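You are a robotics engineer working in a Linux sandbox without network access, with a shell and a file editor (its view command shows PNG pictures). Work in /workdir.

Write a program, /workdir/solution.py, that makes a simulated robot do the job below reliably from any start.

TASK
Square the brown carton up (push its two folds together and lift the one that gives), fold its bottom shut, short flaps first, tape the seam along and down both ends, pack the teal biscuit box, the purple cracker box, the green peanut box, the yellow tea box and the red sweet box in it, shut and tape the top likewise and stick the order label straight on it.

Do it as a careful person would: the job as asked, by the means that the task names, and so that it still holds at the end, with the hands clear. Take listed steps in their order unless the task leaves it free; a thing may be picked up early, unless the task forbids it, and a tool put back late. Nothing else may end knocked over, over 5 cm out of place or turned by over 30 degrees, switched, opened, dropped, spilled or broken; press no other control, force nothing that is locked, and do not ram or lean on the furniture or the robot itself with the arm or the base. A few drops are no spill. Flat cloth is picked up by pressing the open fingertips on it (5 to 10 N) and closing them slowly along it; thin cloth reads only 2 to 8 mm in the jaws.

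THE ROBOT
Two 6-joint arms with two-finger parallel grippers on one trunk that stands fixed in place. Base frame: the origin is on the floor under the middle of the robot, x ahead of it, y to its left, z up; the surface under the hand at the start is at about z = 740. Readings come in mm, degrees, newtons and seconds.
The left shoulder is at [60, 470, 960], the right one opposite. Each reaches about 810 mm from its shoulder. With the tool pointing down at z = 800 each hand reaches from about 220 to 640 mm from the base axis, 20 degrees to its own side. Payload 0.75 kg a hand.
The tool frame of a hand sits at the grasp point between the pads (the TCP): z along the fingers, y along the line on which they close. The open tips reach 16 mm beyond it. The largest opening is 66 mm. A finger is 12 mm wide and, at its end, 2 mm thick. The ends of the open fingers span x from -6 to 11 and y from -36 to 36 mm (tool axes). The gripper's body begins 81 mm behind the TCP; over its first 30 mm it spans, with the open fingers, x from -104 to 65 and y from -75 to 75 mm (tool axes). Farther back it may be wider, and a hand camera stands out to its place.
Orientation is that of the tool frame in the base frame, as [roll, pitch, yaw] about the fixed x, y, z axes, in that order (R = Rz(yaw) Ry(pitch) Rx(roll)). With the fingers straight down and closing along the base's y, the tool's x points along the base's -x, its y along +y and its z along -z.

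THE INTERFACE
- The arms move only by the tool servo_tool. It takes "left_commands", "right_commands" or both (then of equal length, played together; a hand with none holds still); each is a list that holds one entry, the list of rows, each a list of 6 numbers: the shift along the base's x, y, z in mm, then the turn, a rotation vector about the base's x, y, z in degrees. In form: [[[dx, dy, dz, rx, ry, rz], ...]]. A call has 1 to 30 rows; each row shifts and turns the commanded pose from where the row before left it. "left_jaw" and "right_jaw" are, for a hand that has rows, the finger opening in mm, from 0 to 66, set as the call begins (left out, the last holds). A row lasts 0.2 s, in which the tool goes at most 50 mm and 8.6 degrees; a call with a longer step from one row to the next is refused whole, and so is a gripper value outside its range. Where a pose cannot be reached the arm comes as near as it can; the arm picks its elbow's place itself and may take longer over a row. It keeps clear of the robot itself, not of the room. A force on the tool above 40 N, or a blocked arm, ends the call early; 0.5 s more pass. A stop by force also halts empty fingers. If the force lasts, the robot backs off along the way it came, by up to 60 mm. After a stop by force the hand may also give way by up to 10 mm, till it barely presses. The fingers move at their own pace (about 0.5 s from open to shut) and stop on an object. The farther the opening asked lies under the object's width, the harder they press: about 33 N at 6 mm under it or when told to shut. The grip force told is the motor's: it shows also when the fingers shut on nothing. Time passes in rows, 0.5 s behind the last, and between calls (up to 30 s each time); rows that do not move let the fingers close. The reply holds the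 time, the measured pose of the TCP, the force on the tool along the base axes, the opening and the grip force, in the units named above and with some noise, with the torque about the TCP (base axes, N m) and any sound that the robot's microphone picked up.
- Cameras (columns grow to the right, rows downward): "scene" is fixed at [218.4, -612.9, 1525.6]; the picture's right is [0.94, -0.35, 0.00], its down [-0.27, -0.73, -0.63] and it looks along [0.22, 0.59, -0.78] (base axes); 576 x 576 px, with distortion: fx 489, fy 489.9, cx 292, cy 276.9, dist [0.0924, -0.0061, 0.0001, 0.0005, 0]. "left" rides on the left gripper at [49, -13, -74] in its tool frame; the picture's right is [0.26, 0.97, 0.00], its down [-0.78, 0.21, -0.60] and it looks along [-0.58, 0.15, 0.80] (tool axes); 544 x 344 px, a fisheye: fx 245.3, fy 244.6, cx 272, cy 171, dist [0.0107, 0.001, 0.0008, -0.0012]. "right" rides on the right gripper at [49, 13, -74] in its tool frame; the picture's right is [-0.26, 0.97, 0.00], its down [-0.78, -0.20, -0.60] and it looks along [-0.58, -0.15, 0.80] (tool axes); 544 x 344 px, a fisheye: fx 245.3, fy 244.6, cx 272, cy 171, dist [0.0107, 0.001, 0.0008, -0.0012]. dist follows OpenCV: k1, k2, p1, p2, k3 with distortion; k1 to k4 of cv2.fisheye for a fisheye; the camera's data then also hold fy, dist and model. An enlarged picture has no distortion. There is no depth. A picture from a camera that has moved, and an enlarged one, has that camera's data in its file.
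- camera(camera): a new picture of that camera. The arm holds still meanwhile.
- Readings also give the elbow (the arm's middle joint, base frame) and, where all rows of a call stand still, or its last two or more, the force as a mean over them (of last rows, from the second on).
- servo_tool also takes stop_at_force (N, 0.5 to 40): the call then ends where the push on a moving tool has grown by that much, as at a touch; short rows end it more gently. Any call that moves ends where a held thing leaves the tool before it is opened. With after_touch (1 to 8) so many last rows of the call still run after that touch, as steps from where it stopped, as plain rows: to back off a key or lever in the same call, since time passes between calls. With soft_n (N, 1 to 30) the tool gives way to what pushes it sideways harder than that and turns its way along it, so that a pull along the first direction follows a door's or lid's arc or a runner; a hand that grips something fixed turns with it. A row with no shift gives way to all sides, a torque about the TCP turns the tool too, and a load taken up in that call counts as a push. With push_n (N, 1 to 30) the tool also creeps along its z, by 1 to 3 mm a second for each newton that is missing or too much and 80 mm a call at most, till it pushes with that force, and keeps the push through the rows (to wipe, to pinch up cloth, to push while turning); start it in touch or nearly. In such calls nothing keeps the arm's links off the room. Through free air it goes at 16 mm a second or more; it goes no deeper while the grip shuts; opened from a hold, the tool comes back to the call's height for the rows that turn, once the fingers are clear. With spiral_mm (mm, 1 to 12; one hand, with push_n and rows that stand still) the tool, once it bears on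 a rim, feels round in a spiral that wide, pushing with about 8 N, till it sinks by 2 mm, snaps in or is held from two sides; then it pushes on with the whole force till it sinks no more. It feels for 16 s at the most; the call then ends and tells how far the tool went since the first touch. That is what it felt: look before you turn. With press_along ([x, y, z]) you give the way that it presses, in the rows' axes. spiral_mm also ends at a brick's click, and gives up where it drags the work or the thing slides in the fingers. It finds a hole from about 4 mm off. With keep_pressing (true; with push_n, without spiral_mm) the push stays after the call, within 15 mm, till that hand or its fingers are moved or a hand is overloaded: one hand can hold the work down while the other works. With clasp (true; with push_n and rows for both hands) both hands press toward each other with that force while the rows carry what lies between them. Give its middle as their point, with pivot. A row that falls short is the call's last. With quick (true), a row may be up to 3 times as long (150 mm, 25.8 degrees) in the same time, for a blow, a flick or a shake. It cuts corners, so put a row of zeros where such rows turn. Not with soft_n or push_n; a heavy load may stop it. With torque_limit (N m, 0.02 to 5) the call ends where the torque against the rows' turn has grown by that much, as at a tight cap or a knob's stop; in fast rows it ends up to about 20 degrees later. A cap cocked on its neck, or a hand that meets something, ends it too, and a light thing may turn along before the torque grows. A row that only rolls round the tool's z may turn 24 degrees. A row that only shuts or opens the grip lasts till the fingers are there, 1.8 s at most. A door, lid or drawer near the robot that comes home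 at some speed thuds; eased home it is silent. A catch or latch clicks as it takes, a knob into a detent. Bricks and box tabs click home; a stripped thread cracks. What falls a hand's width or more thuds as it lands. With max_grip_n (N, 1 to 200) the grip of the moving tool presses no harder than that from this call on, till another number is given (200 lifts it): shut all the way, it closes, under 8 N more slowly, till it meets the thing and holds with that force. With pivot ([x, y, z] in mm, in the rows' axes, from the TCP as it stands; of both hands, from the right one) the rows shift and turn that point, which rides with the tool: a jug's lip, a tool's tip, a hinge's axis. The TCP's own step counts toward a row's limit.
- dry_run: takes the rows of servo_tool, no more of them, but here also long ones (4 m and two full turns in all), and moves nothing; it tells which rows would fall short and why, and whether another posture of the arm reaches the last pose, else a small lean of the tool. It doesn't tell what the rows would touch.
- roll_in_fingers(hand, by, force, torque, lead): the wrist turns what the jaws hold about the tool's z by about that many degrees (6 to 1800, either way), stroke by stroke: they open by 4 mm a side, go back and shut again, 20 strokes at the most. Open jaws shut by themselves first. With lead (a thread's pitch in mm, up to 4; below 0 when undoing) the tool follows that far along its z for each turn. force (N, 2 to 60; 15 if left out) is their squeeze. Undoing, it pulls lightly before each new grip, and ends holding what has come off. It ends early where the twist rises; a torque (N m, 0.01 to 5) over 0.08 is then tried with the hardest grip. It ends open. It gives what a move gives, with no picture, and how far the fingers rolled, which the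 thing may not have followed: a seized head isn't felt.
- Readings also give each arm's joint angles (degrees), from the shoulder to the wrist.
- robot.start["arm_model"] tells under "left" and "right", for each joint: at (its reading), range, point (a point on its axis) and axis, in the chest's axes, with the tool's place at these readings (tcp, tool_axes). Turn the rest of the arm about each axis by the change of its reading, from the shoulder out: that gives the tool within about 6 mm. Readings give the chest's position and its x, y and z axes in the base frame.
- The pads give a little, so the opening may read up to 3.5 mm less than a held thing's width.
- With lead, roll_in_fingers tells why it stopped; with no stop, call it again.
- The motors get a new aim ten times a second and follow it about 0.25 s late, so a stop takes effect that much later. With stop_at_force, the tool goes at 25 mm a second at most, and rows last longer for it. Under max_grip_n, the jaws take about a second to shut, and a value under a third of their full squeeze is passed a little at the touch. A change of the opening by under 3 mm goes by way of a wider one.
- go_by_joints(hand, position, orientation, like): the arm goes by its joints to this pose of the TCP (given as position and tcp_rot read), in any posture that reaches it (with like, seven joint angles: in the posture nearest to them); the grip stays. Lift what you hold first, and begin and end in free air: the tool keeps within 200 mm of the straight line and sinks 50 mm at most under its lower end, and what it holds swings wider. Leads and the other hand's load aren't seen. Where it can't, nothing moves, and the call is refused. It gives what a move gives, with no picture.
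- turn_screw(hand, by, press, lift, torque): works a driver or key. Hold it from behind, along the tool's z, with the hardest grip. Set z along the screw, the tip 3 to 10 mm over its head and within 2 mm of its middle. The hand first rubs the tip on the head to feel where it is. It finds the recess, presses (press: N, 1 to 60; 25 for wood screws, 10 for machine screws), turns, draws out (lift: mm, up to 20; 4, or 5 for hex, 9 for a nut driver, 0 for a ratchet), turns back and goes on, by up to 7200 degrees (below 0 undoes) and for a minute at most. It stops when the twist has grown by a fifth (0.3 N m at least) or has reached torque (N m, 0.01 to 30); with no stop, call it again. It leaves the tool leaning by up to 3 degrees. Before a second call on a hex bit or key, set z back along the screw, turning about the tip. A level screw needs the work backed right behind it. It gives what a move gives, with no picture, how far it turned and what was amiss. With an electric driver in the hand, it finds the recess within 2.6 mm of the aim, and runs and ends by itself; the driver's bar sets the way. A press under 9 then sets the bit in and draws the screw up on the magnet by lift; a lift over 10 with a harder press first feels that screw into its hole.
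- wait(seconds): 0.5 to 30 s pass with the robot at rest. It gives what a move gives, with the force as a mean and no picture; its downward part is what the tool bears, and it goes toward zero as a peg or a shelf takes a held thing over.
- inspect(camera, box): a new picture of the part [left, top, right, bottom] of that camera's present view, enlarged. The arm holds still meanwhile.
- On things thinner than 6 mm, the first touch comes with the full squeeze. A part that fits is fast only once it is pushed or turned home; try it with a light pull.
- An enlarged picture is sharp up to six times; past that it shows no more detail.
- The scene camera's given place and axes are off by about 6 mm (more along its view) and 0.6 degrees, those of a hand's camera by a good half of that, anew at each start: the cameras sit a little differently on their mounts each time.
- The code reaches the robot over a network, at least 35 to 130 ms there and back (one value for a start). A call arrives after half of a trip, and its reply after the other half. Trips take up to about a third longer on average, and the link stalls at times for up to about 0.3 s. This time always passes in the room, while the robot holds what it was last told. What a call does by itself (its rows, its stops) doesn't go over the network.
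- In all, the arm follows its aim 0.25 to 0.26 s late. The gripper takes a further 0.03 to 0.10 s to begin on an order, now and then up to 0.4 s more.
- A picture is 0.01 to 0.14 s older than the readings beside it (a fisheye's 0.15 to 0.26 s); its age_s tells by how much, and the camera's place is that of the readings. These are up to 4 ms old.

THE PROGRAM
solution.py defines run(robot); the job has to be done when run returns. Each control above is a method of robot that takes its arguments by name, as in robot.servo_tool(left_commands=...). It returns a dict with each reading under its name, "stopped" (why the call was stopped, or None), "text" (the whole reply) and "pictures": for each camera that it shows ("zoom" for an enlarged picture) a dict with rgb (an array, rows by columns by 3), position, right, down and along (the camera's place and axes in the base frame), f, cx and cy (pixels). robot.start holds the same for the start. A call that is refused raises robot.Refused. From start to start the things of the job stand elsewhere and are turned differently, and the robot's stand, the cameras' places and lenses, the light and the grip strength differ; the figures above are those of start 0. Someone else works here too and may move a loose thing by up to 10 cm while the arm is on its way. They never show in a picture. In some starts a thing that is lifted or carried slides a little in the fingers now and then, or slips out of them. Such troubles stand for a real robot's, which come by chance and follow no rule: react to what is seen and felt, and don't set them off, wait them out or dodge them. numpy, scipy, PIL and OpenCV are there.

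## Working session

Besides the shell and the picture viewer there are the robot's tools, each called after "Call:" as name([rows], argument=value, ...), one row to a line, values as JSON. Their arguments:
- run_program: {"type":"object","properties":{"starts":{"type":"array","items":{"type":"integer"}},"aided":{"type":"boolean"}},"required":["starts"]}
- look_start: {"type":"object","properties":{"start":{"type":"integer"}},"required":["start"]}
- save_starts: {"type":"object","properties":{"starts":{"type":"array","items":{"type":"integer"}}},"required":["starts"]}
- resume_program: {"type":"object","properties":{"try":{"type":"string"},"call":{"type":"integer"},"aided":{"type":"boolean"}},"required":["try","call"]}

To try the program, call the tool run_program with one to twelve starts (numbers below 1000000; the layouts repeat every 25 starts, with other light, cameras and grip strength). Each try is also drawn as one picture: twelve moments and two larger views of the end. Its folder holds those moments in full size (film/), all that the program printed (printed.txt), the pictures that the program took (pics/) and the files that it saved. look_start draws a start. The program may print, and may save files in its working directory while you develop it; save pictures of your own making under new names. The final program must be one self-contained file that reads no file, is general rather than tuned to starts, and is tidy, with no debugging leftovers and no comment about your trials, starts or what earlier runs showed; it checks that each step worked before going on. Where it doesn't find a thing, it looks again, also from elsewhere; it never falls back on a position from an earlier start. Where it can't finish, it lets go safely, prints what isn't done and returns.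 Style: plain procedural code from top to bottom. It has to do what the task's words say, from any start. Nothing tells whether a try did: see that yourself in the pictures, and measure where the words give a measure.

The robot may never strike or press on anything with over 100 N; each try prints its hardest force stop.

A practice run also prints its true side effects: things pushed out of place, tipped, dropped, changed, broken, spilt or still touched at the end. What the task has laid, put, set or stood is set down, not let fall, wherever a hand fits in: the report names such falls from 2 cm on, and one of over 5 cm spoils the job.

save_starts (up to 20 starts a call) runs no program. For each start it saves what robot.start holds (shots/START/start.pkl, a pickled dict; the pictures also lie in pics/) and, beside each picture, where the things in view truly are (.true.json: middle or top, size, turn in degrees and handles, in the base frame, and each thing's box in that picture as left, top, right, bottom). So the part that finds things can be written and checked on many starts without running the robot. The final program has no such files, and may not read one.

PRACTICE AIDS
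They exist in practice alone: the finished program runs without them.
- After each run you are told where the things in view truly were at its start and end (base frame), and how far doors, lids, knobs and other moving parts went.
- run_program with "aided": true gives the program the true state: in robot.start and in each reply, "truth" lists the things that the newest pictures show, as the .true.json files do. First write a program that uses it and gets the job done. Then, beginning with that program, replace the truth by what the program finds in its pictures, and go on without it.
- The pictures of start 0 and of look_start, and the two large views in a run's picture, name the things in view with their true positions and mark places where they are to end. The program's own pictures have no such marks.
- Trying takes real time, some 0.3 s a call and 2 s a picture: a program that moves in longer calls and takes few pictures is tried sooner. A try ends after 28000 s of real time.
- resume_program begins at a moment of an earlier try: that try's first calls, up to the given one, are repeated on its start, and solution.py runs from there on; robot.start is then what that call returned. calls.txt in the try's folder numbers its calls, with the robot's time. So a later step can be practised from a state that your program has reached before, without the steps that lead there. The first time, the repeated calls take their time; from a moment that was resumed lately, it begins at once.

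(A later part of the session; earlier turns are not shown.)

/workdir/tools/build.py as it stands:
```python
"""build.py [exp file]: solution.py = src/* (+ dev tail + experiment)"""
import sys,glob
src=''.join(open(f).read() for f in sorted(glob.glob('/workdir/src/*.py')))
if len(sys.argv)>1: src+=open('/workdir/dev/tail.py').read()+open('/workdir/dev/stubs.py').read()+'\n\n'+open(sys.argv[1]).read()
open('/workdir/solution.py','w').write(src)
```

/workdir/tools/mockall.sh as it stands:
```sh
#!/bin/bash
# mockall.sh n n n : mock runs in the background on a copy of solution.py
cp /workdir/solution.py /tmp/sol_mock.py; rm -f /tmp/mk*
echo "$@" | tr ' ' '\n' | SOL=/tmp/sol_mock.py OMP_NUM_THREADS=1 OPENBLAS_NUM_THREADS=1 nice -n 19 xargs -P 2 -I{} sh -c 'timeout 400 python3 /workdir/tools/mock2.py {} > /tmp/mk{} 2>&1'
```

```bash
cd /workdir; ls; wc -l src/*.py; cat src/70_tape.py
```

```text
cal
dev
exp
log2.pkl
old
pics
runs
shots
solution.py
src
start0
tools
view
   206 src/00_base.py
   184 src/10_robot.py
   292 src/15_room.py
   246 src/20_calib.py
    92 src/30_things.py
   164 src/33_match.py
   257 src/35_find.py
   271 src/40_square.py
   110 src/60_flaps.py
   179 src/70_tape.py
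   111 src/75_flip.py
   256 src/80_pack.py
    93 src/85_label.py
   179 src/88_places.py
   177 src/90_run.py
  2817 total


# ---------------------------------------------------------------- taping

HANDLE = vec(-37.3, -17.7, -16.4)
GUN_HELD = pose((-51, -17.7, -8.8), ry(-51.6) @ aim(0, 0, 180))  # lifted, it swings till its handle rests on the hand


def gun_load(held):
    """The gun as a load, given the tool's pose in the gun's frame."""
    to_tool = inverse(held)
    return load_of("gun", placed(to_tool, GUN), 5.5, apply(to_tool, (20, 0, 0)), apply(to_tool, ROLLER), seat=-1)


SEATED_GUN = gun_load(GUN_HELD)


def gun_options(G, heights=(110, 45, 0)):
    """The fingers astride the front of the handle; a little askew where the wrist needs that."""
    options = []
    for pitch, lean, turn in itertools.product((33, 22), (0, -6, 6, -11, 11), (0, -5, 5)):
        grasp = tip(HANDLE, rz(turn) @ rx(lean) @ ry(-pitch) @ aim(0, 0, 180), vec(0, 0, 16))
        options.append(laden([shifted(G @ grasp, UP * up) for up in heights], (33 - pitch) / 5 + abs(lean) / 2 + abs(turn) / 2, grasp=grasp))
    return options


def put_gun_back():
    home = S.home["gun"]
    above = approach("right", gun_options(home, (115, 75)), 22, "the gun's place", least=-3)
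    T = home @ above.grasp
    run_way("right", above.way[1])
    settle("right", within=4)
    run_way("right", shifted(T, UP * 45), speed=15)
    S.load["right"] = EMPTY
    note_place("gun", S.home.pop("gun"))
    run_regardless("right", [pressing(shifted(T, UP * 25), UP * 3), pressing(shifted(T, UP * 2), UP)], speed=6, hold=2)
    run_way("right", goal("right"), 50, hold=2)
    run_way("right", shifted(T, UP * 60), speed=15)


def gun_at(carton, held, u, above, lean):
    """The tool pose that has the roller's axis over the seam, this far above the top, with the gun leaning along it."""
    R = carton.pose[:3, :3] @ ry(-lean) @ np.column_stack([(0, 0, -1), (-1, 0, 0), (0, 1, 0)])
    roller = apply(carton.pose, (u, 0, carton.legs + HEIGHT + above))
    T = tip(roller, R, ROLLER) @ held
    for _ in range(0 if held is GUN_HELD else 14):  # where it sits otherwise than planned, the gun may have to be a little askew
        wrist = apply(T, (0, 0, -HAND))
        if norm(wrist - SHOULDER["right"]) > UPPER_ARM + FOREARM - 13:
            T = about(roller, rotation(unit(np.cross(wrist - roller, SHOULDER["right"] - wrist)) / 2)) @ T
    return T


def holds_gun():
    return 16 < opening("right") < 30


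def fetch_gun():
    """Gripped lightly, the gun swings to its seat as it is lifted."""
    T = close_in("right", "gun", gun_options(S.place["gun"]), 50).way[-1]
    S.mislaid.add("gun")
    run_way("right", shifted(T, UP * 40), speed=20)
    settle("right")
    run_way("right", T, speed=12)
    run_way("right", T, 0, hold=6, max_grip_n=18)
    mark("gun gripped")
    if not holds_gun():
        raise Trouble("the fingers missed the gun's handle")
    S.home.setdefault("gun", S.place["gun"])
    take_up("right", SEATED_GUN, GUN_HELD)
    run_way("right", shifted(T, UP * 125), speed=12)
    run_way("right", goal("right"), 0, hold=2, max_grip_n=200)
    mark("gun lifted")
    measure_gun()


def measure_gun():
    """Finds how the gun sits in the hand."""
    guess = where("right") @ inverse(S.held)
    sights = sights_of(views_of(apply(guess, ROLL), 420), "gun")
    found = fit(sights, gun_model(), guess, (14, 14, 21), 7, pose(S.held[:3, 3], rx(90)), 2.5)
    if not holds_gun() or found.parts[0][0] < 0.28:
        raise Trouble("the gun does not sit properly in the hand")
    S.held = inverse(found.pose) @ where("right")
    S.load["right"] = gun_load(S.held)


def taping_way(carton, held):
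    """Up the right end, along the seam and down the left end, hopping over the edges: the stages of the gun's way."""
    wall = HALF_LONG + ROLLER_RADIUS
    stages = dict(start=[(-wall - 30, -25, 8), (-wall - 14, -47, 8)], first_end=[(-wall, -47, 8), (-wall, -7, 8)],
                  hop_up=[(-wall - 4, -3, 8), (-wall - 3, 27, 3), (-101, 27, 0)], first_half=[(-101, 12, 0), (-50, 12, 0)],
                  second_half=[(0, 12, 0), (98, 12, 0)],
                  hop_down=[(98, 22, 0), *((108, 22, lean) for lean in (-10, -22, -34, -46, -58)), (wall + 7, 16, -58), (wall + 7, -7, -58)],
                  last_end=[(wall, -7, -58), (wall, -42, -58)], cut=[(wall, -42, lean) for lean in (-49, -40, -32)],
                  away=[(wall + 40, -40, -32), (wall + 30, 50, -25), (40, 70, 0)])
    return SimpleNamespace(**{name: [gun_at(carton, held, *place) for place in places] for name, places in stages.items()})


def taping_options(carton, held=GUN_HELD):
    """Better the less the arm has to stretch."""
    way = [T for stage in vars(taping_way(carton, held)).values() for T in stage]
    return [laden(way, max(0, max(norm(apply(T, (0, 0, -HAND)) - SHOULDER["right"]) for T in way) - 568) / 1.5)]


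def steadying_options(carton):
    """The left hand's closed fingertips on the far edge of the top, clear of the gun."""
    return [option([on_top(carton, 60, -62, above, towards, tilt) for above in (45, 6, 0)], abs(towards - 130) / 3 + (tilt - 58) / 2)
            for towards in (120, 130, 140) for tilt in (58, 66)]


def tape_seam():
    """Lays one strip of tape. Tells whether it was heard to snap on the way."""
    def roll(stage, force, speed):
        run_way("right", [pressing(T, force) for T in stage], speed=speed, turn=5, hold=1)

    def measured_way():
        measure_gun()
        return taping_way(S.carton, S.held)

    approach("right", taping_options(S.carton, S.held), opening("right"), "the seam", ["carton", "left"], least=-5)
    look_again("carton", 24)
    way, u = measured_way(), S.carton.pose[:3, 0]
    S.heard.clear()
    mark("gun ready")
    run_way("right", way.start, speed=20)
    settle("right")
    run_way("right", way.first_end[0], speed=4)
    roll(way.first_end[:1], u * 9, 4)
    mark("touch")
    roll(way.first_end[1:], u * 9, 5)
    mark("first end")
    run_way("right", way.hop_up, speed=6)
    way = measured_way()
    run_way("right", shifted(way.hop_up[-1], -UP * 5), speed=6)
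    settle("right")
    roll(way.first_half[:1], -UP * 13, 4)
    mark("landed")
    roll(way.first_half[1:], -UP * 13, 8)
    mark("first half")
    if norm(apply(where("right") - goal("right"), S.load["right"].contact)) > 18:
        raise Trouble("the roller did not get on to the carton's top")
    run_way("left", [goal("left"), shifted(goal("left"), UP * 30)], speed=15)
    steady = approach("left", steadying_options(S.carton), 0, "the carton's top", ["carton", "right"]).way
    run_way("left", [steady[1], pressing(steady[2], -UP * 15)], speed=10)
    mark("steady")
    roll(way.second_half, -UP * 13, 8)
    mark("second half")
    run_way("right", way.hop_down, speed=6)
    way = measured_way()
    run_way("right", way.hop_down[-1], speed=6)
    settle("right")
    roll(way.last_end[:1], -u * 10, 4)
    mark("touch")
    torn = "snap" in S.heard
    roll(way.last_end[1:], -u * 10, 5)
    mark("last end")
    roll(way.cut, -u * 8, 5)
    mark("cut")
    run_way("right", way.away[0], speed=8)
    run_way("right", way.away[1:], speed=20)
    mark("away")
    run_way("left", steady[::-1], speed=20)
    return torn


def tape_fault():
    """Tells where the pictures show no tape, if there is such a place."""
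    views, top = views_near("carton"), S.carton.pose @ pose(UP * (S.carton.legs + HEIGHT))
    places = [("along the seam", top, u - 20, u + 20) for u in range(-80, 81, 40)]
    places += [("down an end", top @ pose(R=rz(turn)) @ pose((HALF_LONG, 0, 0), ry(90)), 14, 34) for turn in (0, 180)]
    for what, face, start, end in places:
        def contrasts():
            return [contrast for view in views if (contrast := tape_shows(view, face, start, end)) is not None]

        if max(contrasts(), default=0) < TAPE_CONTRAST:
            views += peer(apply(face, (start, 0, 0)), face[:3, 2])
        if max(contrasts(), default=1) < TAPE_CONTRAST:
            return f"no tape was seen {what}"
    return None
```

```bash
cd /workdir; sed -i 's/-UP \* 13/-UP * 10/g' src/70_tape.py; python3 tools/build.py exp/full.py; (tools/mockall.sh 3 11 > /tmp/m1.txt 2>&1 &) ; cat dev/t13.py; timeout 100 python3 dev/t13.py | cut -c1-260 | head -40; cat src/90_run.py
```

```text
import sys,re; sys.path.insert(0,'/workdir/dev')
from b1 import *
for run in sorted(glob.glob('/workdir/runs/08[013]_*')):
    run=run.split('/')[-1]; L=open(f'/workdir/runs/{run}/marks.txt').read()
    if 'tape_seam' not in L: continue
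    st,log=getlog(run)
    for blk in L.split('== tape_seam')[1:]:
        n0=int(re.search(r'call (\d+)',blk).group(1)); body=blk.split('\n== put_gun')[0]; marks=[(int(a),b) for a,b in re.findall(r'\n\[(\d+)\] ([a-z ]+) \|',body)]
        if not marks: continue
        sn=[]
        for n in range(n0,marks[-1][0]):
            t=log[n][2].get('text','')
            if 'snap' in t: sn.append(next(b for a,b in marks if a>=n+1)+f'@{n+1}')
        if any(not s.startswith(('cut','last end')) for s in sn) or not sn: print(run[-3:],n0,'legs',log[n0][3]['carton'].legs,sn, 'betas',re.findall(r'beta (\d+)',body), [re.sub(r'\s+',' ',x) for x in re.findall(r'(?:landed|first half|second half) .*\|R (\[.*?\]) e',body)])
st,log=getlog('083_start167'); print(log[194][2]['text'][:900])
107 712 legs 0 [] betas ['54', '53'] ['[-134 -13 307]', '[-87 -14 307]', '[ 61 -16 307]']
132 715 legs 0 ['touch@753', 'away@756'] betas ['52', '54', '53'] ['[-137 -17 302]', '[-88 -14 303]', '[ 62 -15 304]']
132 820 legs 0 ['second half@854', 'cut@865'] betas ['55', '55', '57'] ['[-136 -6 310]', '[-84 -9 310]', '[ 64 -8 313]']
145 208 legs 74 ['first half@232', 'cut@246'] betas ['53', '52', '50'] ['[-133 -15 377]', '[-87 -17 377]', '[ 62 -18 378]']
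147 513 legs 0 [] betas ['50', '52', '49'] ['[-136 -21 302]', '[-88 -20 302]', '[ 60 -22 302]']
161 223 legs 74 ['away@263'] betas ['52', '53', '48'] ['[-140 -37 375]', '[-89 -35 375]', '[ 60 -40 374]']
161 337 legs 74 ['touch@370', 'cut@378'] betas ['53', '55', '53'] ['[-136 -31 379]', '[-87 -28 379]', '[ 67 -31 373]']
163 584 legs 0 ['second half@611', 'cut@621'] betas ['51', '52', '48'] ['[-134 -13 305]', '[-86 -15 305]', '[ 62 -15 305]']
165 612 legs 0 ['away@655'] betas ['53', '53', '51'] ['[-109 -13 304]', '[-70 -13 304]', '[ 50 -19 305]']
166 237 legs 74 ['second half@265', 'cut@276'] betas ['53', '53', '49'] ['[-138 -16 377]', '[-87 -17 378]', '[ 63 -17 378]']
167 163 legs 74 ['second half@195', 'cut@204'] betas ['50', '51', '49'] ['[-134 -20 379]', '[-87 -20 379]', '[ 63 -20 379]']
170 601 legs 0 ['away@645'] betas ['51', '52', '51'] ['[-112 -18 305]', '[-71 -16 305]', '[ 50 -20 306]']
172 510 legs 0 ['landed@536', 'last end@555', 'cut@556'] betas ['51', '48', '45'] ['[-109 -18 306]', '[-70 -19 306]', '[ 49 -21 306]']
time_s: 349.6
left_position: [411.4, -27.8, 948.0]
left_tcp_rot: [-177.8, 60.0, 93.3]
left_contact_force: [2.4, -0.6, 28.4]
left_moment: [-0.09, -0.19, -0.07]
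left_gripper_width: 0.0
left_grasp_force: 26.1
left_joint angles: [42.9, 31.9, 0.0, 84.9, 74.2, 40.6, -96.0]
left_elbow: [213.0, 328.2, 1182.9]
right_position: [368.9, -85.8, 1128.3]
right_tcp_rot: [-178.1, 37.1, -127.9]
right_contact_force: [3.8, 1.1, 2.4]
right_moment: [0.21, 0.18, 0.01]
right_gripper_width: 21.8
right_grasp_force: 33.0
right_joint angles: [51.9, 2.8, 0.0, 81.2, -2.1, 58.9, 0.9]
right_elbow: [105.9, -412.0, 1257.0]
right joints allow a turn about the tool's z of: [170.0, -170.0]
chest position: [-0.3, -0.2, 959.8]
chest axes: [[1.0, 0.0, 0.0004], [0.0, 1.0, 0.0], [-0.0004, 0.0, 1.0]]
heard: rip, snap


# ---------------------------------------------------------------- the job

def recover(arms=ARMS):
    """After a mishap the hands get clear, put back what they carry and park; then what has gone astray is looked for."""
    for arm in arms:
        name = S.load[arm].name
        if name in (*BOXES, "gun") and opening(arm) < 12:
            below = where(arm) @ inverse(S.held)
            S.load[arm] = EMPTY
            note_place(name, on_table(*below[:2, 3], turn_of(below), S.place[name][2, 3] - TABLE))
            S.mislaid.add(name)
        if not parked(arm):
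            back_off(arm)
    for arm in arms:
        name = S.load[arm].name
        if name == "gun":
            put_gun_back()
        elif name in BOXES:
            put_box(arm, name, [from_above(S.place[name] @ S.held)])
    park(*arms)
    for arm in arms:
        by_joints(arm, S.command[arm], S.q[arm])
    for name in sorted(S.mislaid):
        if name in BOXES and distances(middle_of(name)[None], stacked(S.room["carton"])).min() < 60 and S.carton.legs == 0:
            if lies_in_carton(name, peer(middle_of("carton"), UP)):
                S.packed.append(name)
                S.mislaid.remove(name)
                del S.room[name]
                continue
        find(name)


def attempt(step, tries, arms=ARMS):
    """If no way is found, the things may not be where they were noted; they are looked for once more."""
    stuck = 0
    for k in range(1, tries + 1):
        try:
            if k > 1:
                recover(arms)
            return step()
        except Trouble as trouble:
            if isinstance(trouble, Stuck):
                stuck += 1
                S.mislaid |= S.room.keys() & {*BOXES, "carton"}
            if k == tries or stuck == 3:
                raise
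            print(f"Trying again: {trouble}.")


def erect():
    for _ in range(8):
        park(*ARMS)
        find("carton")
        if S.carton.legs:
            return
        if S.carton.angle > 72:
            stand_up(standing_place(S.carton))
        elif S.carton.angle > 15 or (better := squaring_place(S.carton)) is S.carton:
            square_up()
        elif better:
            drag_tube(better.pose)
        else:
            clear_left_fold()
    raise Trouble("the carton does not stand yet")


def fold_flaps():
    """Folds the short flaps, then the long ones, which the left hand goes on holding."""
    find("carton")
    if min(S.carton.flaps[:2]) < 80:
        make_room_for(closing_tasks, CLOSING_TURNS)
    for side in (RIGHT_END, LEFT_END) * 2:
        if S.carton.flaps[side] < 80:
            fold_short_flap(side)
    if min(S.carton.flaps[:2]) == 0:
        raise Trouble("a short flap stands open")
    make_room_for(taping_tasks, CLOSING_TURNS)
    if not is_shut(S.carton):
        fold_long_flap(NEAR)
        find("carton")
        if S.carton.flaps[NEAR] == 0:
            note_carton(with_flaps(S.carton, {RIGHT_END: 70, LEFT_END: 70}))
            raise Trouble("the short flaps are in the way of the long ones")
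        fold_long_flap(FAR)
    hold_flaps()
    find("carton")
    if not is_shut(S.carton):
        raise Trouble("a long flap stands open")
    S.rivals = [with_flaps(S.carton, {NEAR: SPRUNG_BACK, FAR: SPRUNG_BACK})]


def seal():
    """Shuts the flaps and tapes them. Tells what is wrong with the tape afterwards, if anything."""
    attempt(fold_flaps, 6)
    attempt(fetch_gun, 4, ["right"])
    torn = tape_seam()
    put_gun_back()
    park(*ARMS)
    find("carton")
    if not is_shut(S.carton):
        raise Trouble("the tape does not hold the flaps")
    return "the tape tore" if torn else tape_fault()


def close_and_tape():
    fault = attempt(seal, 4)
    for _ in range(2):
        if fault:
            print(f"Taping again: {fault}.")
            fault = attempt(seal, 3)
    if fault:
        S.doubts.append(fault)


def turn_upright():
    find("carton")
    if S.carton.legs:
        try:
            place = packing_place(S.carton)
        except Trouble:
            shove_for(turning_tasks, (90, 110))
            place = packing_place(S.carton)
        turn_over(place)
    if S.carton.legs:
        raise Trouble("the carton is still bottom up")


def pack():
    for _ in range(30):
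        if len(S.packed) == len(BOXES):
            return park(*ARMS)
        if step := next_move(packers_of(S.carton)):
            step()
        else:
            shove_for(reaching_tasks, SQUARE_TURNS + (118, 136), packing_goes_on, True)
    raise Stuck("the hands cannot get at the remaining boxes")


def fetch_label():
    find("carton")
    make_room_for(labelling_tasks, SQUARE_TURNS + (110, 120))
    peel_label()


def stick_label():
    if S.load["right"].name:
        lay_label()
    smooth_label()
    park(*ARMS)


def label():
    attempt(fetch_label, 4)
    attempt(stick_label, 3)
    find("carton")
    if not label_is_straight():
        S.doubts.append("the label was not seen straight on the carton")


def run(robot):
    steps = [("finding the things", lambda: attempt(find_everything, 2)), ("squaring the carton up", lambda: attempt(erect, 12)),
             ("shutting and taping its bottom", close_and_tape), ("turning it over", lambda: attempt(turn_upright, 3)),
             ("packing the boxes", lambda: attempt(pack, 14)), ("shutting and taping its top", close_and_tape), ("labelling it", label)]
    take_over(robot)
    try:
        while steps:
            steps[0][1]()
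            del steps[0]
    except Trouble as trouble:
        print(f"Stopped: {trouble}. Not done: {', '.join(what for what, _ in steps)}.")
        S.mislaid.clear()
        with contextlib.suppress(Trouble):
            recover()
    for doubt in S.doubts:
        print(f"Not confirmed: {doubt}.")
```

```bash
cd /workdir; cat src/10_robot.py; cat exp/full.py; cat tools/build.py
```

```text
# ---------------------------------------------------------------- moving the soft arms

def call(name, **arguments):
    try:
        reply = getattr(S.robot, name)(**arguments)
    except S.robot.Refused as refusal:
        raise Trouble(f"the robot refused: {refusal}") from refusal
    if "left_position" in reply:
        S.reading = reply
    S.heard.update(*(sounds.split(", ") for sounds in re.findall(r"heard: (.*)", reply["text"])))
    return reply


def read_pose(arm):
    R = Rotation.from_euler("xyz", S.reading[arm + "_tcp_rot"], degrees=True).as_matrix()
    return pose(S.reading[arm + "_position"], R)


def read_joints(arm):
    return np.delete(np.array(S.reading[arm + "_joint angles"], float), 2)


def where(arm):
    """Where the tool truly is."""
    q = read_joints(arm)
    return forward(arm, q + S.offset[arm]) @ inverse(forward(arm, q)) @ read_pose(arm)


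def goal(arm):
    """Where the tool was last sent, without the lead that makes it press."""
    return forward(arm, S.q[arm])


def opening(arm):
    return S.reading[arm + "_gripper_width"]


def restart_from_reading(arm):
    S.command[arm] = read_pose(arm)
    S.q[arm] = read_joints(arm) + S.offset[arm]
    S.force[arm] = np.zeros(3)
    S.trim[arm] = np.zeros(6)


def by_joints(arm, command, q):
    """Sets the command outright; the arm goes there by its joints. Only in free air."""
    reply = call("go_by_joints", hand=arm, position=command[:3, 3].tolist(), like=np.insert(q - S.offset[arm], 2, 0).tolist(),
                 orientation=Rotation.from_matrix(command[:3, :3]).as_euler("xyz", degrees=True).tolist())
    S.command[arm], S.q[arm], S.force[arm], S.trim[arm] = command, q, np.zeros(3), np.zeros(6)
    if reply["stopped"]:
        restart_from_reading(arm)
        raise Trouble(f"the {arm} arm was stopped: {reply['stopped']}")


def take_over(robot):
    """Sets both arms' commands to known poses."""
    S.robot, S.reading, S.heard = robot, robot.start, set()
    S.offset, S.mount, S.trim, S.slack = ({arm: np.zeros(6) for arm in ARMS} for _ in range(4))
    S.load = dict.fromkeys(ARMS, EMPTY)
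    S.command, S.q, S.force = {}, {}, {}
    S.scene_error, S.room, S.parking = np.zeros(6), furniture(), dict.fromkeys(ARMS, PARK)
    S.place, S.home, S.doubted, S.sizes, S.rivals, S.mislaid = {}, {}, {}, dict(BOXES), [], set()
    S.packed, S.doubts, S.random, S.fold_height, S.blocked = [], [], np.random.default_rng(0), 1.2, 0
    for arm in ARMS:
        restart_from_reading(arm)
    for arm in ARMS:
        by_joints(arm, S.command[arm], S.q[arm])


def pressing(target, force):
    """A waypoint at which the hand presses on the work with this force."""
    return target, np.asarray(force, float)


def spell_out(starts, paths, speed, turn):
    """Rows of (joint angles, force) for each arm. Poses are joined by straight lines, joint angles evenly."""
    rows = {arm: [starts[arm]] for arm in paths}
    for k in range(max(map(len, paths.values()))):
        legs, count = {}, 1
        for arm, path in paths.items():
            point = path[min(k, len(path) - 1)]
            target, force = point if isinstance(point, tuple) else (point, np.zeros(3))
            q0, force0 = rows[arm][-1]
            T0 = forward(arm, q0)
            if target.ndim == 1:
                way = [forward(arm, q0 + (target - q0) * t) for t in np.linspace(0, 1, 9)]
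                steps = 8 * np.array([difference(a, b) for a, b in zip(way, way[1:])])
                size = max(norm(steps[:, :3]).max() / speed, norm(steps[:, 3:]).max() / turn,
                           np.abs(target - q0).max() / (1.5 * turn))
                step = target - q0
            else:
                step = difference(T0, target)
                size = max(norm(step[:3]) / speed, norm(step[3:]) / turn)
            count = max(count, math.ceil(size - 1e-6), math.ceil(norm(force - force0) / 6))
            legs[arm] = target.ndim, q0, T0, step, force0, force
        for arm, (kind, q0, T0, step, force0, force) in legs.items():
            for t in np.arange(1, count + 1) / count:
                q = q0 + step * t if kind == 1 else nearest(arm, stepped(T0, step * t), rows[arm][-1][0])
                if q is None:
                    raise Trouble(f"the {arm} arm does not reach")
                rows[arm].append((q, force0 + (force - force0) * t))
    return rows


def servo_pose(arm, q, force, slack, trim):
    """The command that brings the arm to q against its weight, its friction and the work."""
    load = S.load[arm]
    weight = weight_torques(arm, q)
    work = torques(arm, q, force, load.contact) + torques(arm, q, UP * load.weight, load.centre)
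    lead = SAG * weight + np.degrees(work / STIFFNESS) + (FRICTION + LOAD_FRICTION * np.abs(weight)) * slack
    return forward(arm, q - S.offset[arm] + trim + lead)


def rows_for(paths, speed, turn):
    """The rows of the arms' commands, each with the state that it leaves. A nearly straight elbow moves slowly."""
    rows = spell_out({arm: (S.q[arm], S.force[arm]) for arm in paths}, paths, speed, turn)
    plan, last = [], {arm: (S.command[arm], S.slack[arm], S.trim[arm]) for arm in paths}
    for k in range(1, len(next(iter(rows.values())))):
        now, steps, parts = {}, {}, 1
        for arm in paths:
            q, force = rows[arm][k]
            change = q - rows[arm][k - 1][0]
            slack = np.clip(last[arm][1] + change / 0.25, -1, 1)
            trim = last[arm][2] * np.exp(-np.abs(change) / 15)
            now[arm] = servo_pose(arm, q, force, slack, trim), slack, trim
            steps[arm] = step = difference(last[arm][0], now[arm][0])
            elbow = abs(change[2]) / np.interp(q[2], (30, 45, 70), (1.2, 2.5, 15)) if S.load[arm].weight > HEAVY else 0
            parts = max(parts, math.ceil(max(norm(step[:3]) / 49, norm(step[3:]) / 8.5, elbow)))
        plan += [{arm: (steps[arm] / parts, stepped(last[arm][0], steps[arm] * part / parts), *now[arm][1:], *rows[arm][k])
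                  for arm in paths} for part in range(1, parts + 1)]
        last = now
    return plan


def move(left=None, right=None, speed=36, turn=7, jaws=None, hold=0, patience=2, **limits):
    """Runs the arms through their waypoints together. Tells why it was stopped, if it was.

    In an outstretched arm with a heavy load the joints' friction may read as a large force, so that arm goes on more slowly.
    """
    paths = {arm: path if isinstance(path, list) else [path] for arm, path in zip(ARMS, (left, right)) if path is not None}
    plan = rows_for(paths, speed, turn)
    plan += [{arm: (np.zeros(6), *plan[-1][arm][1:]) for arm in paths}] * hold
    while batch := plan[:30]:
        arguments = {arm + "_commands": [[row[arm][0].tolist() for row in batch]] for arm in paths}
        arguments.update({arm + "_jaw": float(width) for arm, width in (jaws or {}).items()})
        for arm in paths:
            S.command[arm], S.slack[arm], S.trim[arm], S.q[arm], S.force[arm] = batch[-1][arm][1:]
        reply = call("servo_tool", **arguments, **limits)
        short = re.search(r"row (\d+):.*short by ([\d.]+) mm", reply["text"])
        if reply["stopped"] or short and float(short[2]) > 10:
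            for arm in paths:
                restart_from_reading(arm)
            forced = re.search(r"row (\d+).*force on the tool", reply["stopped"] or "")
            if forced and patience and all(S.load[arm].weight > HEAVY and S.q[arm][2] < 58 for arm in paths):
                rest = {arm: [row[arm][-2:] for row in plan[int(forced[1]) - 1:]] for arm in paths}
                return move(**rest, speed=speed / 2, turn=turn / 2, jaws=jaws, patience=patience - 1, **limits)
            return reply["stopped"] or "out of reach"
        done = int(short[1]) if short else len(batch)
        for arm in paths:
            S.command[arm], S.slack[arm], S.trim[arm], S.q[arm], S.force[arm] = batch[done - 1][arm][1:]
        plan = plan[done:]
    return None


def go(arm, path, jaw=None, **options):
    return move(**{arm: path}, jaws=None if jaw is None else {arm: jaw}, **options)


def settle(*arms, within=2.0):
    """Trims the commands till the hands, in free air, truly are where they were sent."""
    for _ in range(4):
        off = [arm for arm in arms if norm(where(arm)[:3, 3] - goal(arm)[:3, 3]) > within]
        if not off:
            return
        for arm in off:
            reached = nearest(arm, where(arm), S.q[arm])
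            error = S.q[arm] - (read_joints(arm) + S.offset[arm] if reached is None or abs(reached[4]) < 15 else reached)
            error[np.abs(error) < (0.08, 0.08, 0.1, 0.25, 0.25, 0.4)] = 0
            reverses = error * S.slack[arm] < 0
            S.trim[arm] = S.trim[arm] + error * np.where(reverses, 0.5, 1)
            S.slack[arm] = np.where(error == 0, S.slack[arm], np.sign(error))
        move(**{arm: pressing(S.q[arm], S.force[arm]) for arm in off})
import traceback, time, os
IS_MOCK = os.getcwd() == '/tmp'
OUT = open(f'/tmp/mm{sys.argv[1]}' if IS_MOCK else 'marks.txt', 'w')
CAP = 1750
_print = print
def print(*a, **k):
    _print(*a, **k, file=OUT, flush=True)
    if str(a[0]).startswith(('Trying', 'Stopped', 'Not conf', 'Taping')): _print(f'[{len(LOG)} t{S.reading["time_s"]:.0f} {STAGE[0]}]', *a)
class Cap(Exception): pass
_call2 = call
def call(name, **kw):
    r = _call2(name, **kw)
    if (r.get('time_s', 0) > CAP or time.process_time() > 600) and not CAPPED: CAPPED.append(1); raise Cap()
    return r
CAPPED = []
def tagged(tag):
    if not MOCK[0]: LOG[-1][3]['tag'] = tag
def state(c): return f"{c.pose[:2, 3].round()} h{turn_of(c.pose):.0f} " + (f'angle {c.angle:.0f}' if c.legs is None else f'legs {c.legs} {[round(a) for a in c.flaps]}')
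if IS_MOCK:
    def find_everything():
        layout_room(int(sys.argv[1])); S.scene = look('scene'); choose_parking(S.scene.pose[:3, 3], S.middle); both(*S.parking.values())
    def spot(name, views, span=NEARBY, doubt=False, trust=1.5):
        if name == 'carton': S.rivals = []
        return span != (14, 14)
    def sights_of(*a): return []
    def views_of(point, size): S.robot.t += 1.2; return []
    def measure_gun(): S.robot.t += 1.2
    def tape_fault(): return None
    def lies_in_carton(name, views): return True
    def label_is_straight(): return True
    def touch_down(t): return dict.fromkeys(t, 0)
    FD = [400]
    def finger_distance():
        FD[0] -= 3
        return FD[0]
else:
    _spot, _fit, _measure_gun, _tape_shows, _colour_area, _calibrate = spot, fit, measure_gun, tape_shows, colour_area, calibrate
    FITS = []
    def fit(*a, **k):
        r = _fit(*a, **k); FITS.append(r); return r
    def calibrate(views):
        b = _calibrate(views); print('inliers', np.bincount(b.view[b.errors < 1.2])); return b
    def spot(name, views, span=NEARBY, doubt=False, trust=1.5):
        FITS.clear(); t0 = time.process_time(); before = S.place[name]; r = _spot(name, views, span, doubt, trust); tagged(name); b = max(FITS, key=lambda f: (f.pose is S.place[name], f.score))
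        o = f"  <{len(LOG)}> {name} {''.join(v.camera[0] for v in views[:4])} {'ok' if r else 'NO'} {[round(f.score) for f in FITS]} {' '.join(f'{p[0]:.2f}/{p[1]:.1f}' for p in b.parts)} "
        o += state(S.carton) if name == 'carton' else f"{S.place[name][:2, 3].round()} h{turn_of(S.place[name]):.0f}" + ((' END' if on_end(name) else ' SIDE') if name in BOXES and S.sizes[name][2] != BOXES[name][2] else '')
        d = difference(before, S.place[name]); o += f' moved {d[0]:.0f},{d[1]:.0f},{d[5]:.0f}'
        try:
            c = true_carton() if name == 'carton' else None; T = c.pose if c else true_place(name); d = difference(T, S.place[name])
            o += f' err {d[0]:.0f},{d[1]:.0f},{wrap(d[5], 180):.1f}' + (' TRUE' + state(c).split(']', 1)[1] if c else '')
        except Exception: pass
        print(o, f'{time.process_time() - t0:.1f}s'); return r
    def measure_gun():
        try: _measure_gun()
        finally: tagged('held gun'); b = FITS[-1]; print(f'  <{len(LOG)}> held gun', round(b.score), b.parts, S.held[:3, 3], 'beta', round(heading((-S.held[2, 2], S.held[0, 2]))))
    def tape_shows(view, face, start, end):
        r = _tape_shows(view, face, start, end); print('     tape', view.camera, face[:3, 3].round(), r and round(r, 2)); return r
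    def colour_area(view, kind, T, half):
        r = _colour_area(view, kind, T, half); print('     area', view.camera, kind, round(r)); return r
    _lis = label_is_straight
    def label_is_straight():
        r = _lis(); b = FITS[-1]; print('label', r, b.score, b.parts, apply(inverse(S.carton.pose), b.pose[:3, 3]), round(turn_of(b.pose) - turn_of(S.carton.pose), 1)); return r
def logged(name):
    f = globals()[name]
    def g(*a, **k):
        print(f'== {name} {[x for x in a if isinstance(x, (str, int))]} call {len(LOG)} t {S.reading["time_s"]:.0f} cpu {time.process_time():.0f}')
        STAGE[0] = name
        r = f(*a, **k)
        if name == 'pull_box': print('   -> pulled to', S.place[a[1]][:2, 3], round(turn_of(S.place[a[1]])))
        if name.endswith('place'): print('   ->', r[:2, 3], round(turn_of(r)))
        return r
    globals()[name] = g
STAGE = ['']
for name in ('square_up clear_left_fold drag_tube stand_up best_place fold_short_flap fold_long_flap hold_flaps fetch_gun tape_seam put_gun_back turn_over slide_carton tow_carton bend_out '
             'pack_box pick_box put_box pull_box peel_label lay_label smooth_label recover peer').split(): logged(name)
def guarded(f, *a):
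    try: f(*a); _print('end', S.reading['time_s'], 'cpu', round(time.process_time()), 'in', STAGE[0])
    except Exception as e:
        traceback.print_exc(file=OUT); _print('FAILED in', STAGE[0], 'call', len(LOG), 't', S.reading['time_s'], repr(e))
    if not MOCK[0]: close_up(middle_of('carton'), 480)
_run = run
def run(robot):
    if not MOCK[0]: note(robot.start)
    guarded(_run, robot)
"""build.py [exp file]: solution.py = src/* (+ dev tail + experiment)"""
import sys,glob
src=''.join(open(f).read() for f in sorted(glob.glob('/workdir/src/*.py')))
if len(sys.argv)>1: src+=open('/workdir/dev/tail.py').read()+open('/workdir/dev/stubs.py').read()+'\n\n'+open(sys.argv[1]).read()
open('/workdir/solution.py','w').write(src)
```

```bash
cd /workdir; sleep 45; cat tools/mockall.sh tools/mres.sh; tools/mres.sh 3 11
```

```text
#!/bin/bash
# mockall.sh n n n : mock runs in the background on a copy of solution.py
cp /workdir/solution.py /tmp/sol_mock.py; rm -f /tmp/mk*
echo "$@" | tr ' ' '\n' | SOL=/tmp/sol_mock.py OMP_NUM_THREADS=1 OPENBLAS_NUM_THREADS=1 nice -n 19 xargs -P 2 -I{} sh -c 'timeout 400 python3 /workdir/tools/mock2.py {} > /tmp/mk{} 2>&1'
for n in "$@"; do echo "-- $n: $(grep -v '^!!' /tmp/mk$n | grep -v 'mock ok' | cut -c1-150 | tail -4 | tr '\n' '|') $(grep -E '^== (slide|drag|clear_left|put_box)|pulled' /tmp/mm$n | awk '{print $2=="pulled"?"pull":$2}' | sort | uniq -c | tr -s ' \n' ' ')"; done
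-- 3: end 904.0 cpu 44 in smooth_label|  1 drag_tube 3 put_box 1 slide_carton 
-- 11: end 922.2 cpu 42 in smooth_label|  1 drag_tube 1 pull 3 put_box 2 slide_carton 
```

Call:
run_program(starts=[174,164,161,175,176,177,178,179,180,181,182,183], aided=true)

```text
start 174: the program ran to its end; ended at 1242 s after 726 calls; force stops 0; side effects: none; picture: runs/084_start174/film.png
truly, at the start (base frame, mm): brown carton middle [364.0, -19.0, 742.0], turned -70.0 degrees; teal biscuit box middle [340.0, 154.0, 758.0], turned 7.0 degrees; brown carton inside top [317.0, -36.0, 818.0], turned -70.0 degrees; purple cracker box middle [356.0, 260.0, 760.0], turned -9.0 degrees; green peanut box middle [518.0, 176.0, 757.0], turned 12.0 degrees; yellow tea box middle [475.0, 263.0, 761.0], turned -90.0 degrees; red sweet box middle [567.0, 47.0, 753.0], turned 31.0 degrees; order label middle [634.0, -106.0, 815.0], turned -97.0 degrees; brown carton front bottom flap middle [276.0, -51.0, 742.0], turned to 0.0 degrees (shut 90.0, open 0.0); brown carton back bottom flap middle [326.0, -192.0, 751.0], turned to 0.0 degrees (shut 90.0, open 0.0); brown carton back wall middle [414.0, -160.0, 751.0], turned to 178.0 degrees (shut 90.0, open 0.0); brown carton left bottom flap middle [267.0, -16.0, 748.0], turned to 0.0 degrees (shut 90.0, open 0.0); brown carton left wall middle [352.0, 14.0, 748.0], turned to 2.0 degrees (shut 90.0, open 0.0); brown carton front top flap middle [452.0, 12.0, 742.0], turned to 0.0 degrees (shut 90.0, open 0.0); brown carton left top flap middle [437.0, 44.0, 748.0], turned to 0.0 degrees (shut 90.0, open 0.0); brown carton back top flap middle [503.0, -129.0, 751.0], turned to 0.0 degrees (shut 90.0, open 0.0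)
truly, at the end (base frame, mm): brown carton middle [490.0, 102.0, 797.0], turned -80.0 degrees; order label middle [382.0, 75.0, 855.0], turned 9.0 degrees; blue towel middle [386.0, -595.0, 767.0], its own corners [[467.0, -562.0, 768.0], [392.0, -616.0, 752.0], [437.0, -682.0, 756.0], [357.0, -518.0, 748.0]], 21% lying open; white tray middle [389.0, -590.0, 754.0], turned -90.0 degrees; red tape gun middle [479.0, -373.0, 769.0], turned 2.0 degrees; yellow collar middle [547.0, -513.0, 762.0], turned 90.0 degrees; brown carton left top flap middle [404.0, 159.0, 848.0], turned to 92.3 degrees (shut 90.0, open 0.0); brown carton left wall middle [396.0, 196.0, 797.0], turned to 87.6 degrees (shut 90.0, open 0.0); brown carton back top flap middle [378.0, 76.0, 853.0], turned to 90.3 degrees (shut 90.0, open 0.0); brown carton back wall middle [340.0, 70.0, 797.0], turned to 92.4 degrees (shut 90.0, open 0.0); silver stem middle [600.0, -512.0, 796.0], turned 90.0 degrees; red ticket holder middle [572.0, -568.0, 766.0], turned -180.0 degrees
truly, parts that move: brown carton front bottom flap turns from 90 (shut) to 0 (open) degrees: 0 at the start, -0.5 to 90.4 on the way, 90 at the end; brown carton back bottom flap turns from 90 (shut) to 0 (open) degrees: 0 at the start, -14.6 to 90.5 on the way, 90 at the end; brown carton back wall turns from 90 (shut) to 0 (open) degrees: 178 at the start, 45 to 178 on the way, 92.4 at the end; brown carton left bottom flap turns from 90 (shut) to 0 (open) degrees: 0 at the start, 0 to 156.5 on the way, 89.7 at the end; brown carton left wall turns from 90 (shut) to 0 (open) degrees: 2 at the start, 2 to 135 on the way, 87.6 at the end; brown carton front top flap turns from 90 (shut) to 0 (open) degrees: 0 at the start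, 0 to 90.4 on the way, 90.3 at the end; brown carton left top flap turns from 90 (shut) to 0 (open) degrees: 0 at the start, 0 to 152.9 on the way, 92.3 at the end; brown carton back top flap turns from 90 (shut) to 0 (open) degrees: 0 at the start, -1.3 to 90.4 on the way, 90.3 at the end
end 1240.8 cpu 145 in smooth_label

start 164: the program ran to its end; ended at 1197 s after 704 calls; force stops 0; side effects: none; picture: runs/084_start164/film.png
truly, at the start (base frame, mm): brown carton middle [406.0, -42.0, 742.0], turned -106.0 degrees; teal biscuit box middle [354.0, 167.0, 758.0], turned -3.0 degrees; brown carton inside top [358.0, -29.0, 818.0], turned -106.0 degrees; purple cracker box middle [379.0, 254.0, 760.0], turned 11.0 degrees; green peanut box middle [602.0, 85.0, 757.0], turned 175.0 degrees; yellow tea box middle [520.0, 167.0, 761.0], turned 166.0 degrees; red sweet box middle [653.0, 234.0, 753.0], turned -80.0 degrees; order label middle [619.0, -205.0, 815.0], turned -97.0 degrees; brown carton back wall middle [366.0, -187.0, 751.0], turned to 178.0 degrees (shut 90.0, open 0.0); brown carton back top flap middle [456.0, -212.0, 751.0], turned to 0.0 degrees (shut 90.0, open 0.0); brown carton right wall middle [356.0, -221.0, 744.0], turned to 2.0 degrees (shut 90.0, open 0.0); brown carton back bottom flap middle [275.0, -161.0, 751.0], turned to 0.0 degrees (shut 90.0, open 0.0); brown carton left wall middle [415.0, -8.0, 748.0], turned to 2.0 degrees (shut 90.0, open 0.0); brown carton front top flap middle [496.0, -67.0, 742.0], turned to 0.0 degrees (shut 90.0, open 0.0); brown carton right top flap middle [443.0, -245.0, 744.0], turned to -0.0 degrees (shut 90.0, open 0.0); brown carton left top flap middle [502.0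, -33.0, 748.0], turned to 0.0 degrees (shut 90.0, open 0.0)
truly, at the end (base frame, mm): brown carton middle [484.0, 16.0, 797.0], turned -80.0 degrees; order label middle [379.0, 2.0, 855.0], turned 10.0 degrees; blue towel middle [386.0, -595.0, 767.0], its own corners [[467.0, -562.0, 768.0], [392.0, -616.0, 752.0], [437.0, -682.0, 756.0], [357.0, -518.0, 748.0]], 21% lying open; white tray middle [389.0, -590.0, 754.0], turned -90.0 degrees; red tape gun middle [484.0, -381.0, 769.0], turned -3.0 degrees; brown carton right top flap middle [421.0, -72.0, 849.0], turned to 90.0 degrees (shut 90.0, open 0.0); brown carton right wall middle [428.0, -109.0, 797.0], turned to 88.5 degrees (shut 90.0, open 0.0); brown carton left wall middle [389.0, 111.0, 797.0], turned to 88.5 degrees (shut 90.0, open 0.0); yellow collar middle [547.0, -513.0, 762.0], turned 90.0 degrees; brown carton left top flap middle [397.0, 74.0, 849.0], turned to 90.0 degrees (shut 90.0, open 0.0); brown carton back top flap middle [371.0, -8.0, 853.0], turned to 90.3 degrees (shut 90.0, open 0.0)
truly, parts that move: brown carton back wall turns from 90 (shut) to 0 (open) degrees: 178 at the start, 45 to 178 on the way, 91.5 at the end; brown carton back top flap turns from 90 (shut) to 0 (open) degrees: 0 at the start, -1.8 to 90.4 on the way, 90.3 at the end; brown carton right wall turns from 90 (shut) to 0 (open) degrees: 2 at the start, 2 to 135 on the way, 88.5 at the end; brown carton back bottom flap turns from 90 (shut) to 0 (open) degrees: 0 at the start, -7.7 to 90.5 on the way, 90 at the end; brown carton left wall turns from 90 (shut) to 0 (open) degrees: 2 at the start, 2 to 89.5 on the way, 88.5 at the end; brown carton front top flap turns from 90 (shut) to 0 (open) degrees: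 0 at the start, 0 to 90.5 on the way, 90.3 at the end; brown carton right top flap turns from 90 (shut) to 0 (open) degrees: -0 at the start, -0 to 141.3 on the way, 90 at the end; brown carton left top flap turns from 90 (shut) to 0 (open) degrees: 0 at the start, 0 to 144 on the way, 90 at the end
end 1196.3 cpu 118 in smooth_label

start 161: the program ran to its end; ended at 1752 s after 1015 calls; force stops 0; side effects: order box back top is still touched; order box front top is still touched; tape gun is still touched; green peanut box was let fall 2 cm into its place; picture: runs/084_start161/film.png
truly, at the start (base frame, mm): brown carton middle [348.0, -157.0, 742.0], turned -73.0 degrees; teal biscuit box middle [579.0, 72.0, 758.0], turned 140.0 degrees; brown carton inside top [301.0, -171.0, 818.0], turned -73.0 degrees; purple cracker box middle [319.0, 36.0, 760.0], turned 12.0 degrees; green peanut box middle [425.0, 104.0, 757.0], turned 97.0 degrees; yellow tea box middle [612.0, -44.0, 761.0], turned -84.0 degrees; red sweet box middle [576.0, -176.0, 753.0], turned -95.0 degrees; order label middle [585.0, -325.0, 815.0], turned -91.0 degrees; brown carton left top flap middle [424.0, -97.0, 748.0], turned to 0.0 degrees (shut 90.0, open 0.0); brown carton back bottom flap middle [302.0, -328.0, 751.0], turned to 0.0 degrees (shut 90.0, open 0.0); brown carton left wall middle [338.0, -123.0, 748.0], turned to 2.0 degrees (shut 90.0, open 0.0); brown carton back wall middle [391.0, -301.0, 751.0], turned to 178.0 degrees (shut 90.0, open 0.0); brown carton right bottom flap middle [315.0, -360.0, 744.0], turned to -0.0 degrees (shut 90.0, open 0.0); brown carton front bottom flap middle [258.0, -184.0, 742.0], turned to 0.0 degrees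 (shut 90.0, open 0.0); brown carton right wall middle [402.0, -334.0, 744.0], turned to 2.0 degrees (shut 90.0, open 0.0); brown carton left bottom flap middle [252.0, -149.0, 748.0], turned to 0.0 degrees (shut 90.0, open 0.0)
truly, at the end (base frame, mm): brown carton middle [499.0, -43.0, 797.0], turned -36.0 degrees; order label middle [454.0, -340.0, 740.0], turned -20.0 degrees; brown carton left top flap middle [397.0, -63.0, 849.0], turned to 90.5 degrees (shut 90.0, open 0.0); red tape gun middle [440.0, -516.0, 769.0], turned 15.0 degrees; brown carton left wall middle [366.0, -42.0, 797.0], turned to 87.9 degrees (shut 90.0, open 0.0); brown carton front top flap middle [477.0, -74.0, 853.0], turned to 90.3 degrees (shut 90.0, open 0.0); brown carton back top flap middle [436.0, -140.0, 853.0], turned to 90.3 degrees (shut 90.0, open 0.0); brown carton left bottom flap middle [397.0, -63.0, 745.0], turned to 89.8 degrees (shut 90.0, open 0.0); brown carton back wall middle [414.0, -171.0, 797.0], turned to 92.1 degrees (shut 90.0, open 0.0); yellow collar middle [497.0, -663.0, 762.0], turned 90.0 degrees; brown carton right top flap middle [515.0, -151.0, 849.0], turned to 90.2 degrees (shut 90.0, open 0.0); brown carton back bottom flap middle [436.0, -140.0, 742.0], turned to 90.1 degrees (shut 90.0, open 0.0); silver stem middle [550.0, -662.0, 796.0], turned 90.0 degrees; black parts block middle [544.0, -690.0, 752.0], turned -90.0 degrees; white tray middle [339.0, -740.0, 754.0], turned -90.0 degrees; red ticket holder middle [522.0, -718.0, 766.0], turned 180.0 degrees
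truly, parts that move: brown carton left top flap turns from 90 (shut) to 0 (open) degrees: 0 at the start, 0 to 149.6 on the way, 90.5 at the end; brown carton back bottom flap turns from 90 (shut) to 0 (open) degrees: 0 at the start, -5.9 to 90.5 on the way, 90.1 at the end; brown carton left wall turns from 90 (shut) to 0 (open) degrees: 2 at the start, 2 to 93.5 on the way, 87.9 at the end; brown carton back wall turns from 90 (shut) to 0 (open) degrees: 178 at the start, 45 to 178 on the way, 92.1 at the end; brown carton right bottom flap turns from 90 (shut) to 0 (open) degrees: -0 at the start, -0 to 156.3 on the way, 89.7 at the end; brown carton front bottom flap turns from 90 (shut) to 0 (open) degrees: 0 at the start, -0.4 to 90.4 on the way, 90.1 at the end; brown carton right wall turns from 90 (shut) to 0 (open) degrees: 2 at the start, 2 to 135 on the way, 87.9 at the end; brown carton left bottom flap turns from 90 (shut) to 0 (open) degrees: 0 at the start, 0 to 155.6 on the way, 89.8 at the end
[52 t92 square_up] Trying again: the carton lifted without opening.
[296 t528 peer] Taping again: no tape was seen down an end.
[401 t695 peer] Taping again: no tape was seen down an end.
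[523 t914 slide_carton] Trying again: the carton is not where it was.
[671 t1205 pick_box] Trying again: the left arm was stopped: stopped in row 4 (left hand): the held thing left the tool; the commanded pose is now the measured one.
[985 t1715 peer] Taping again: no tape was seen down an end.
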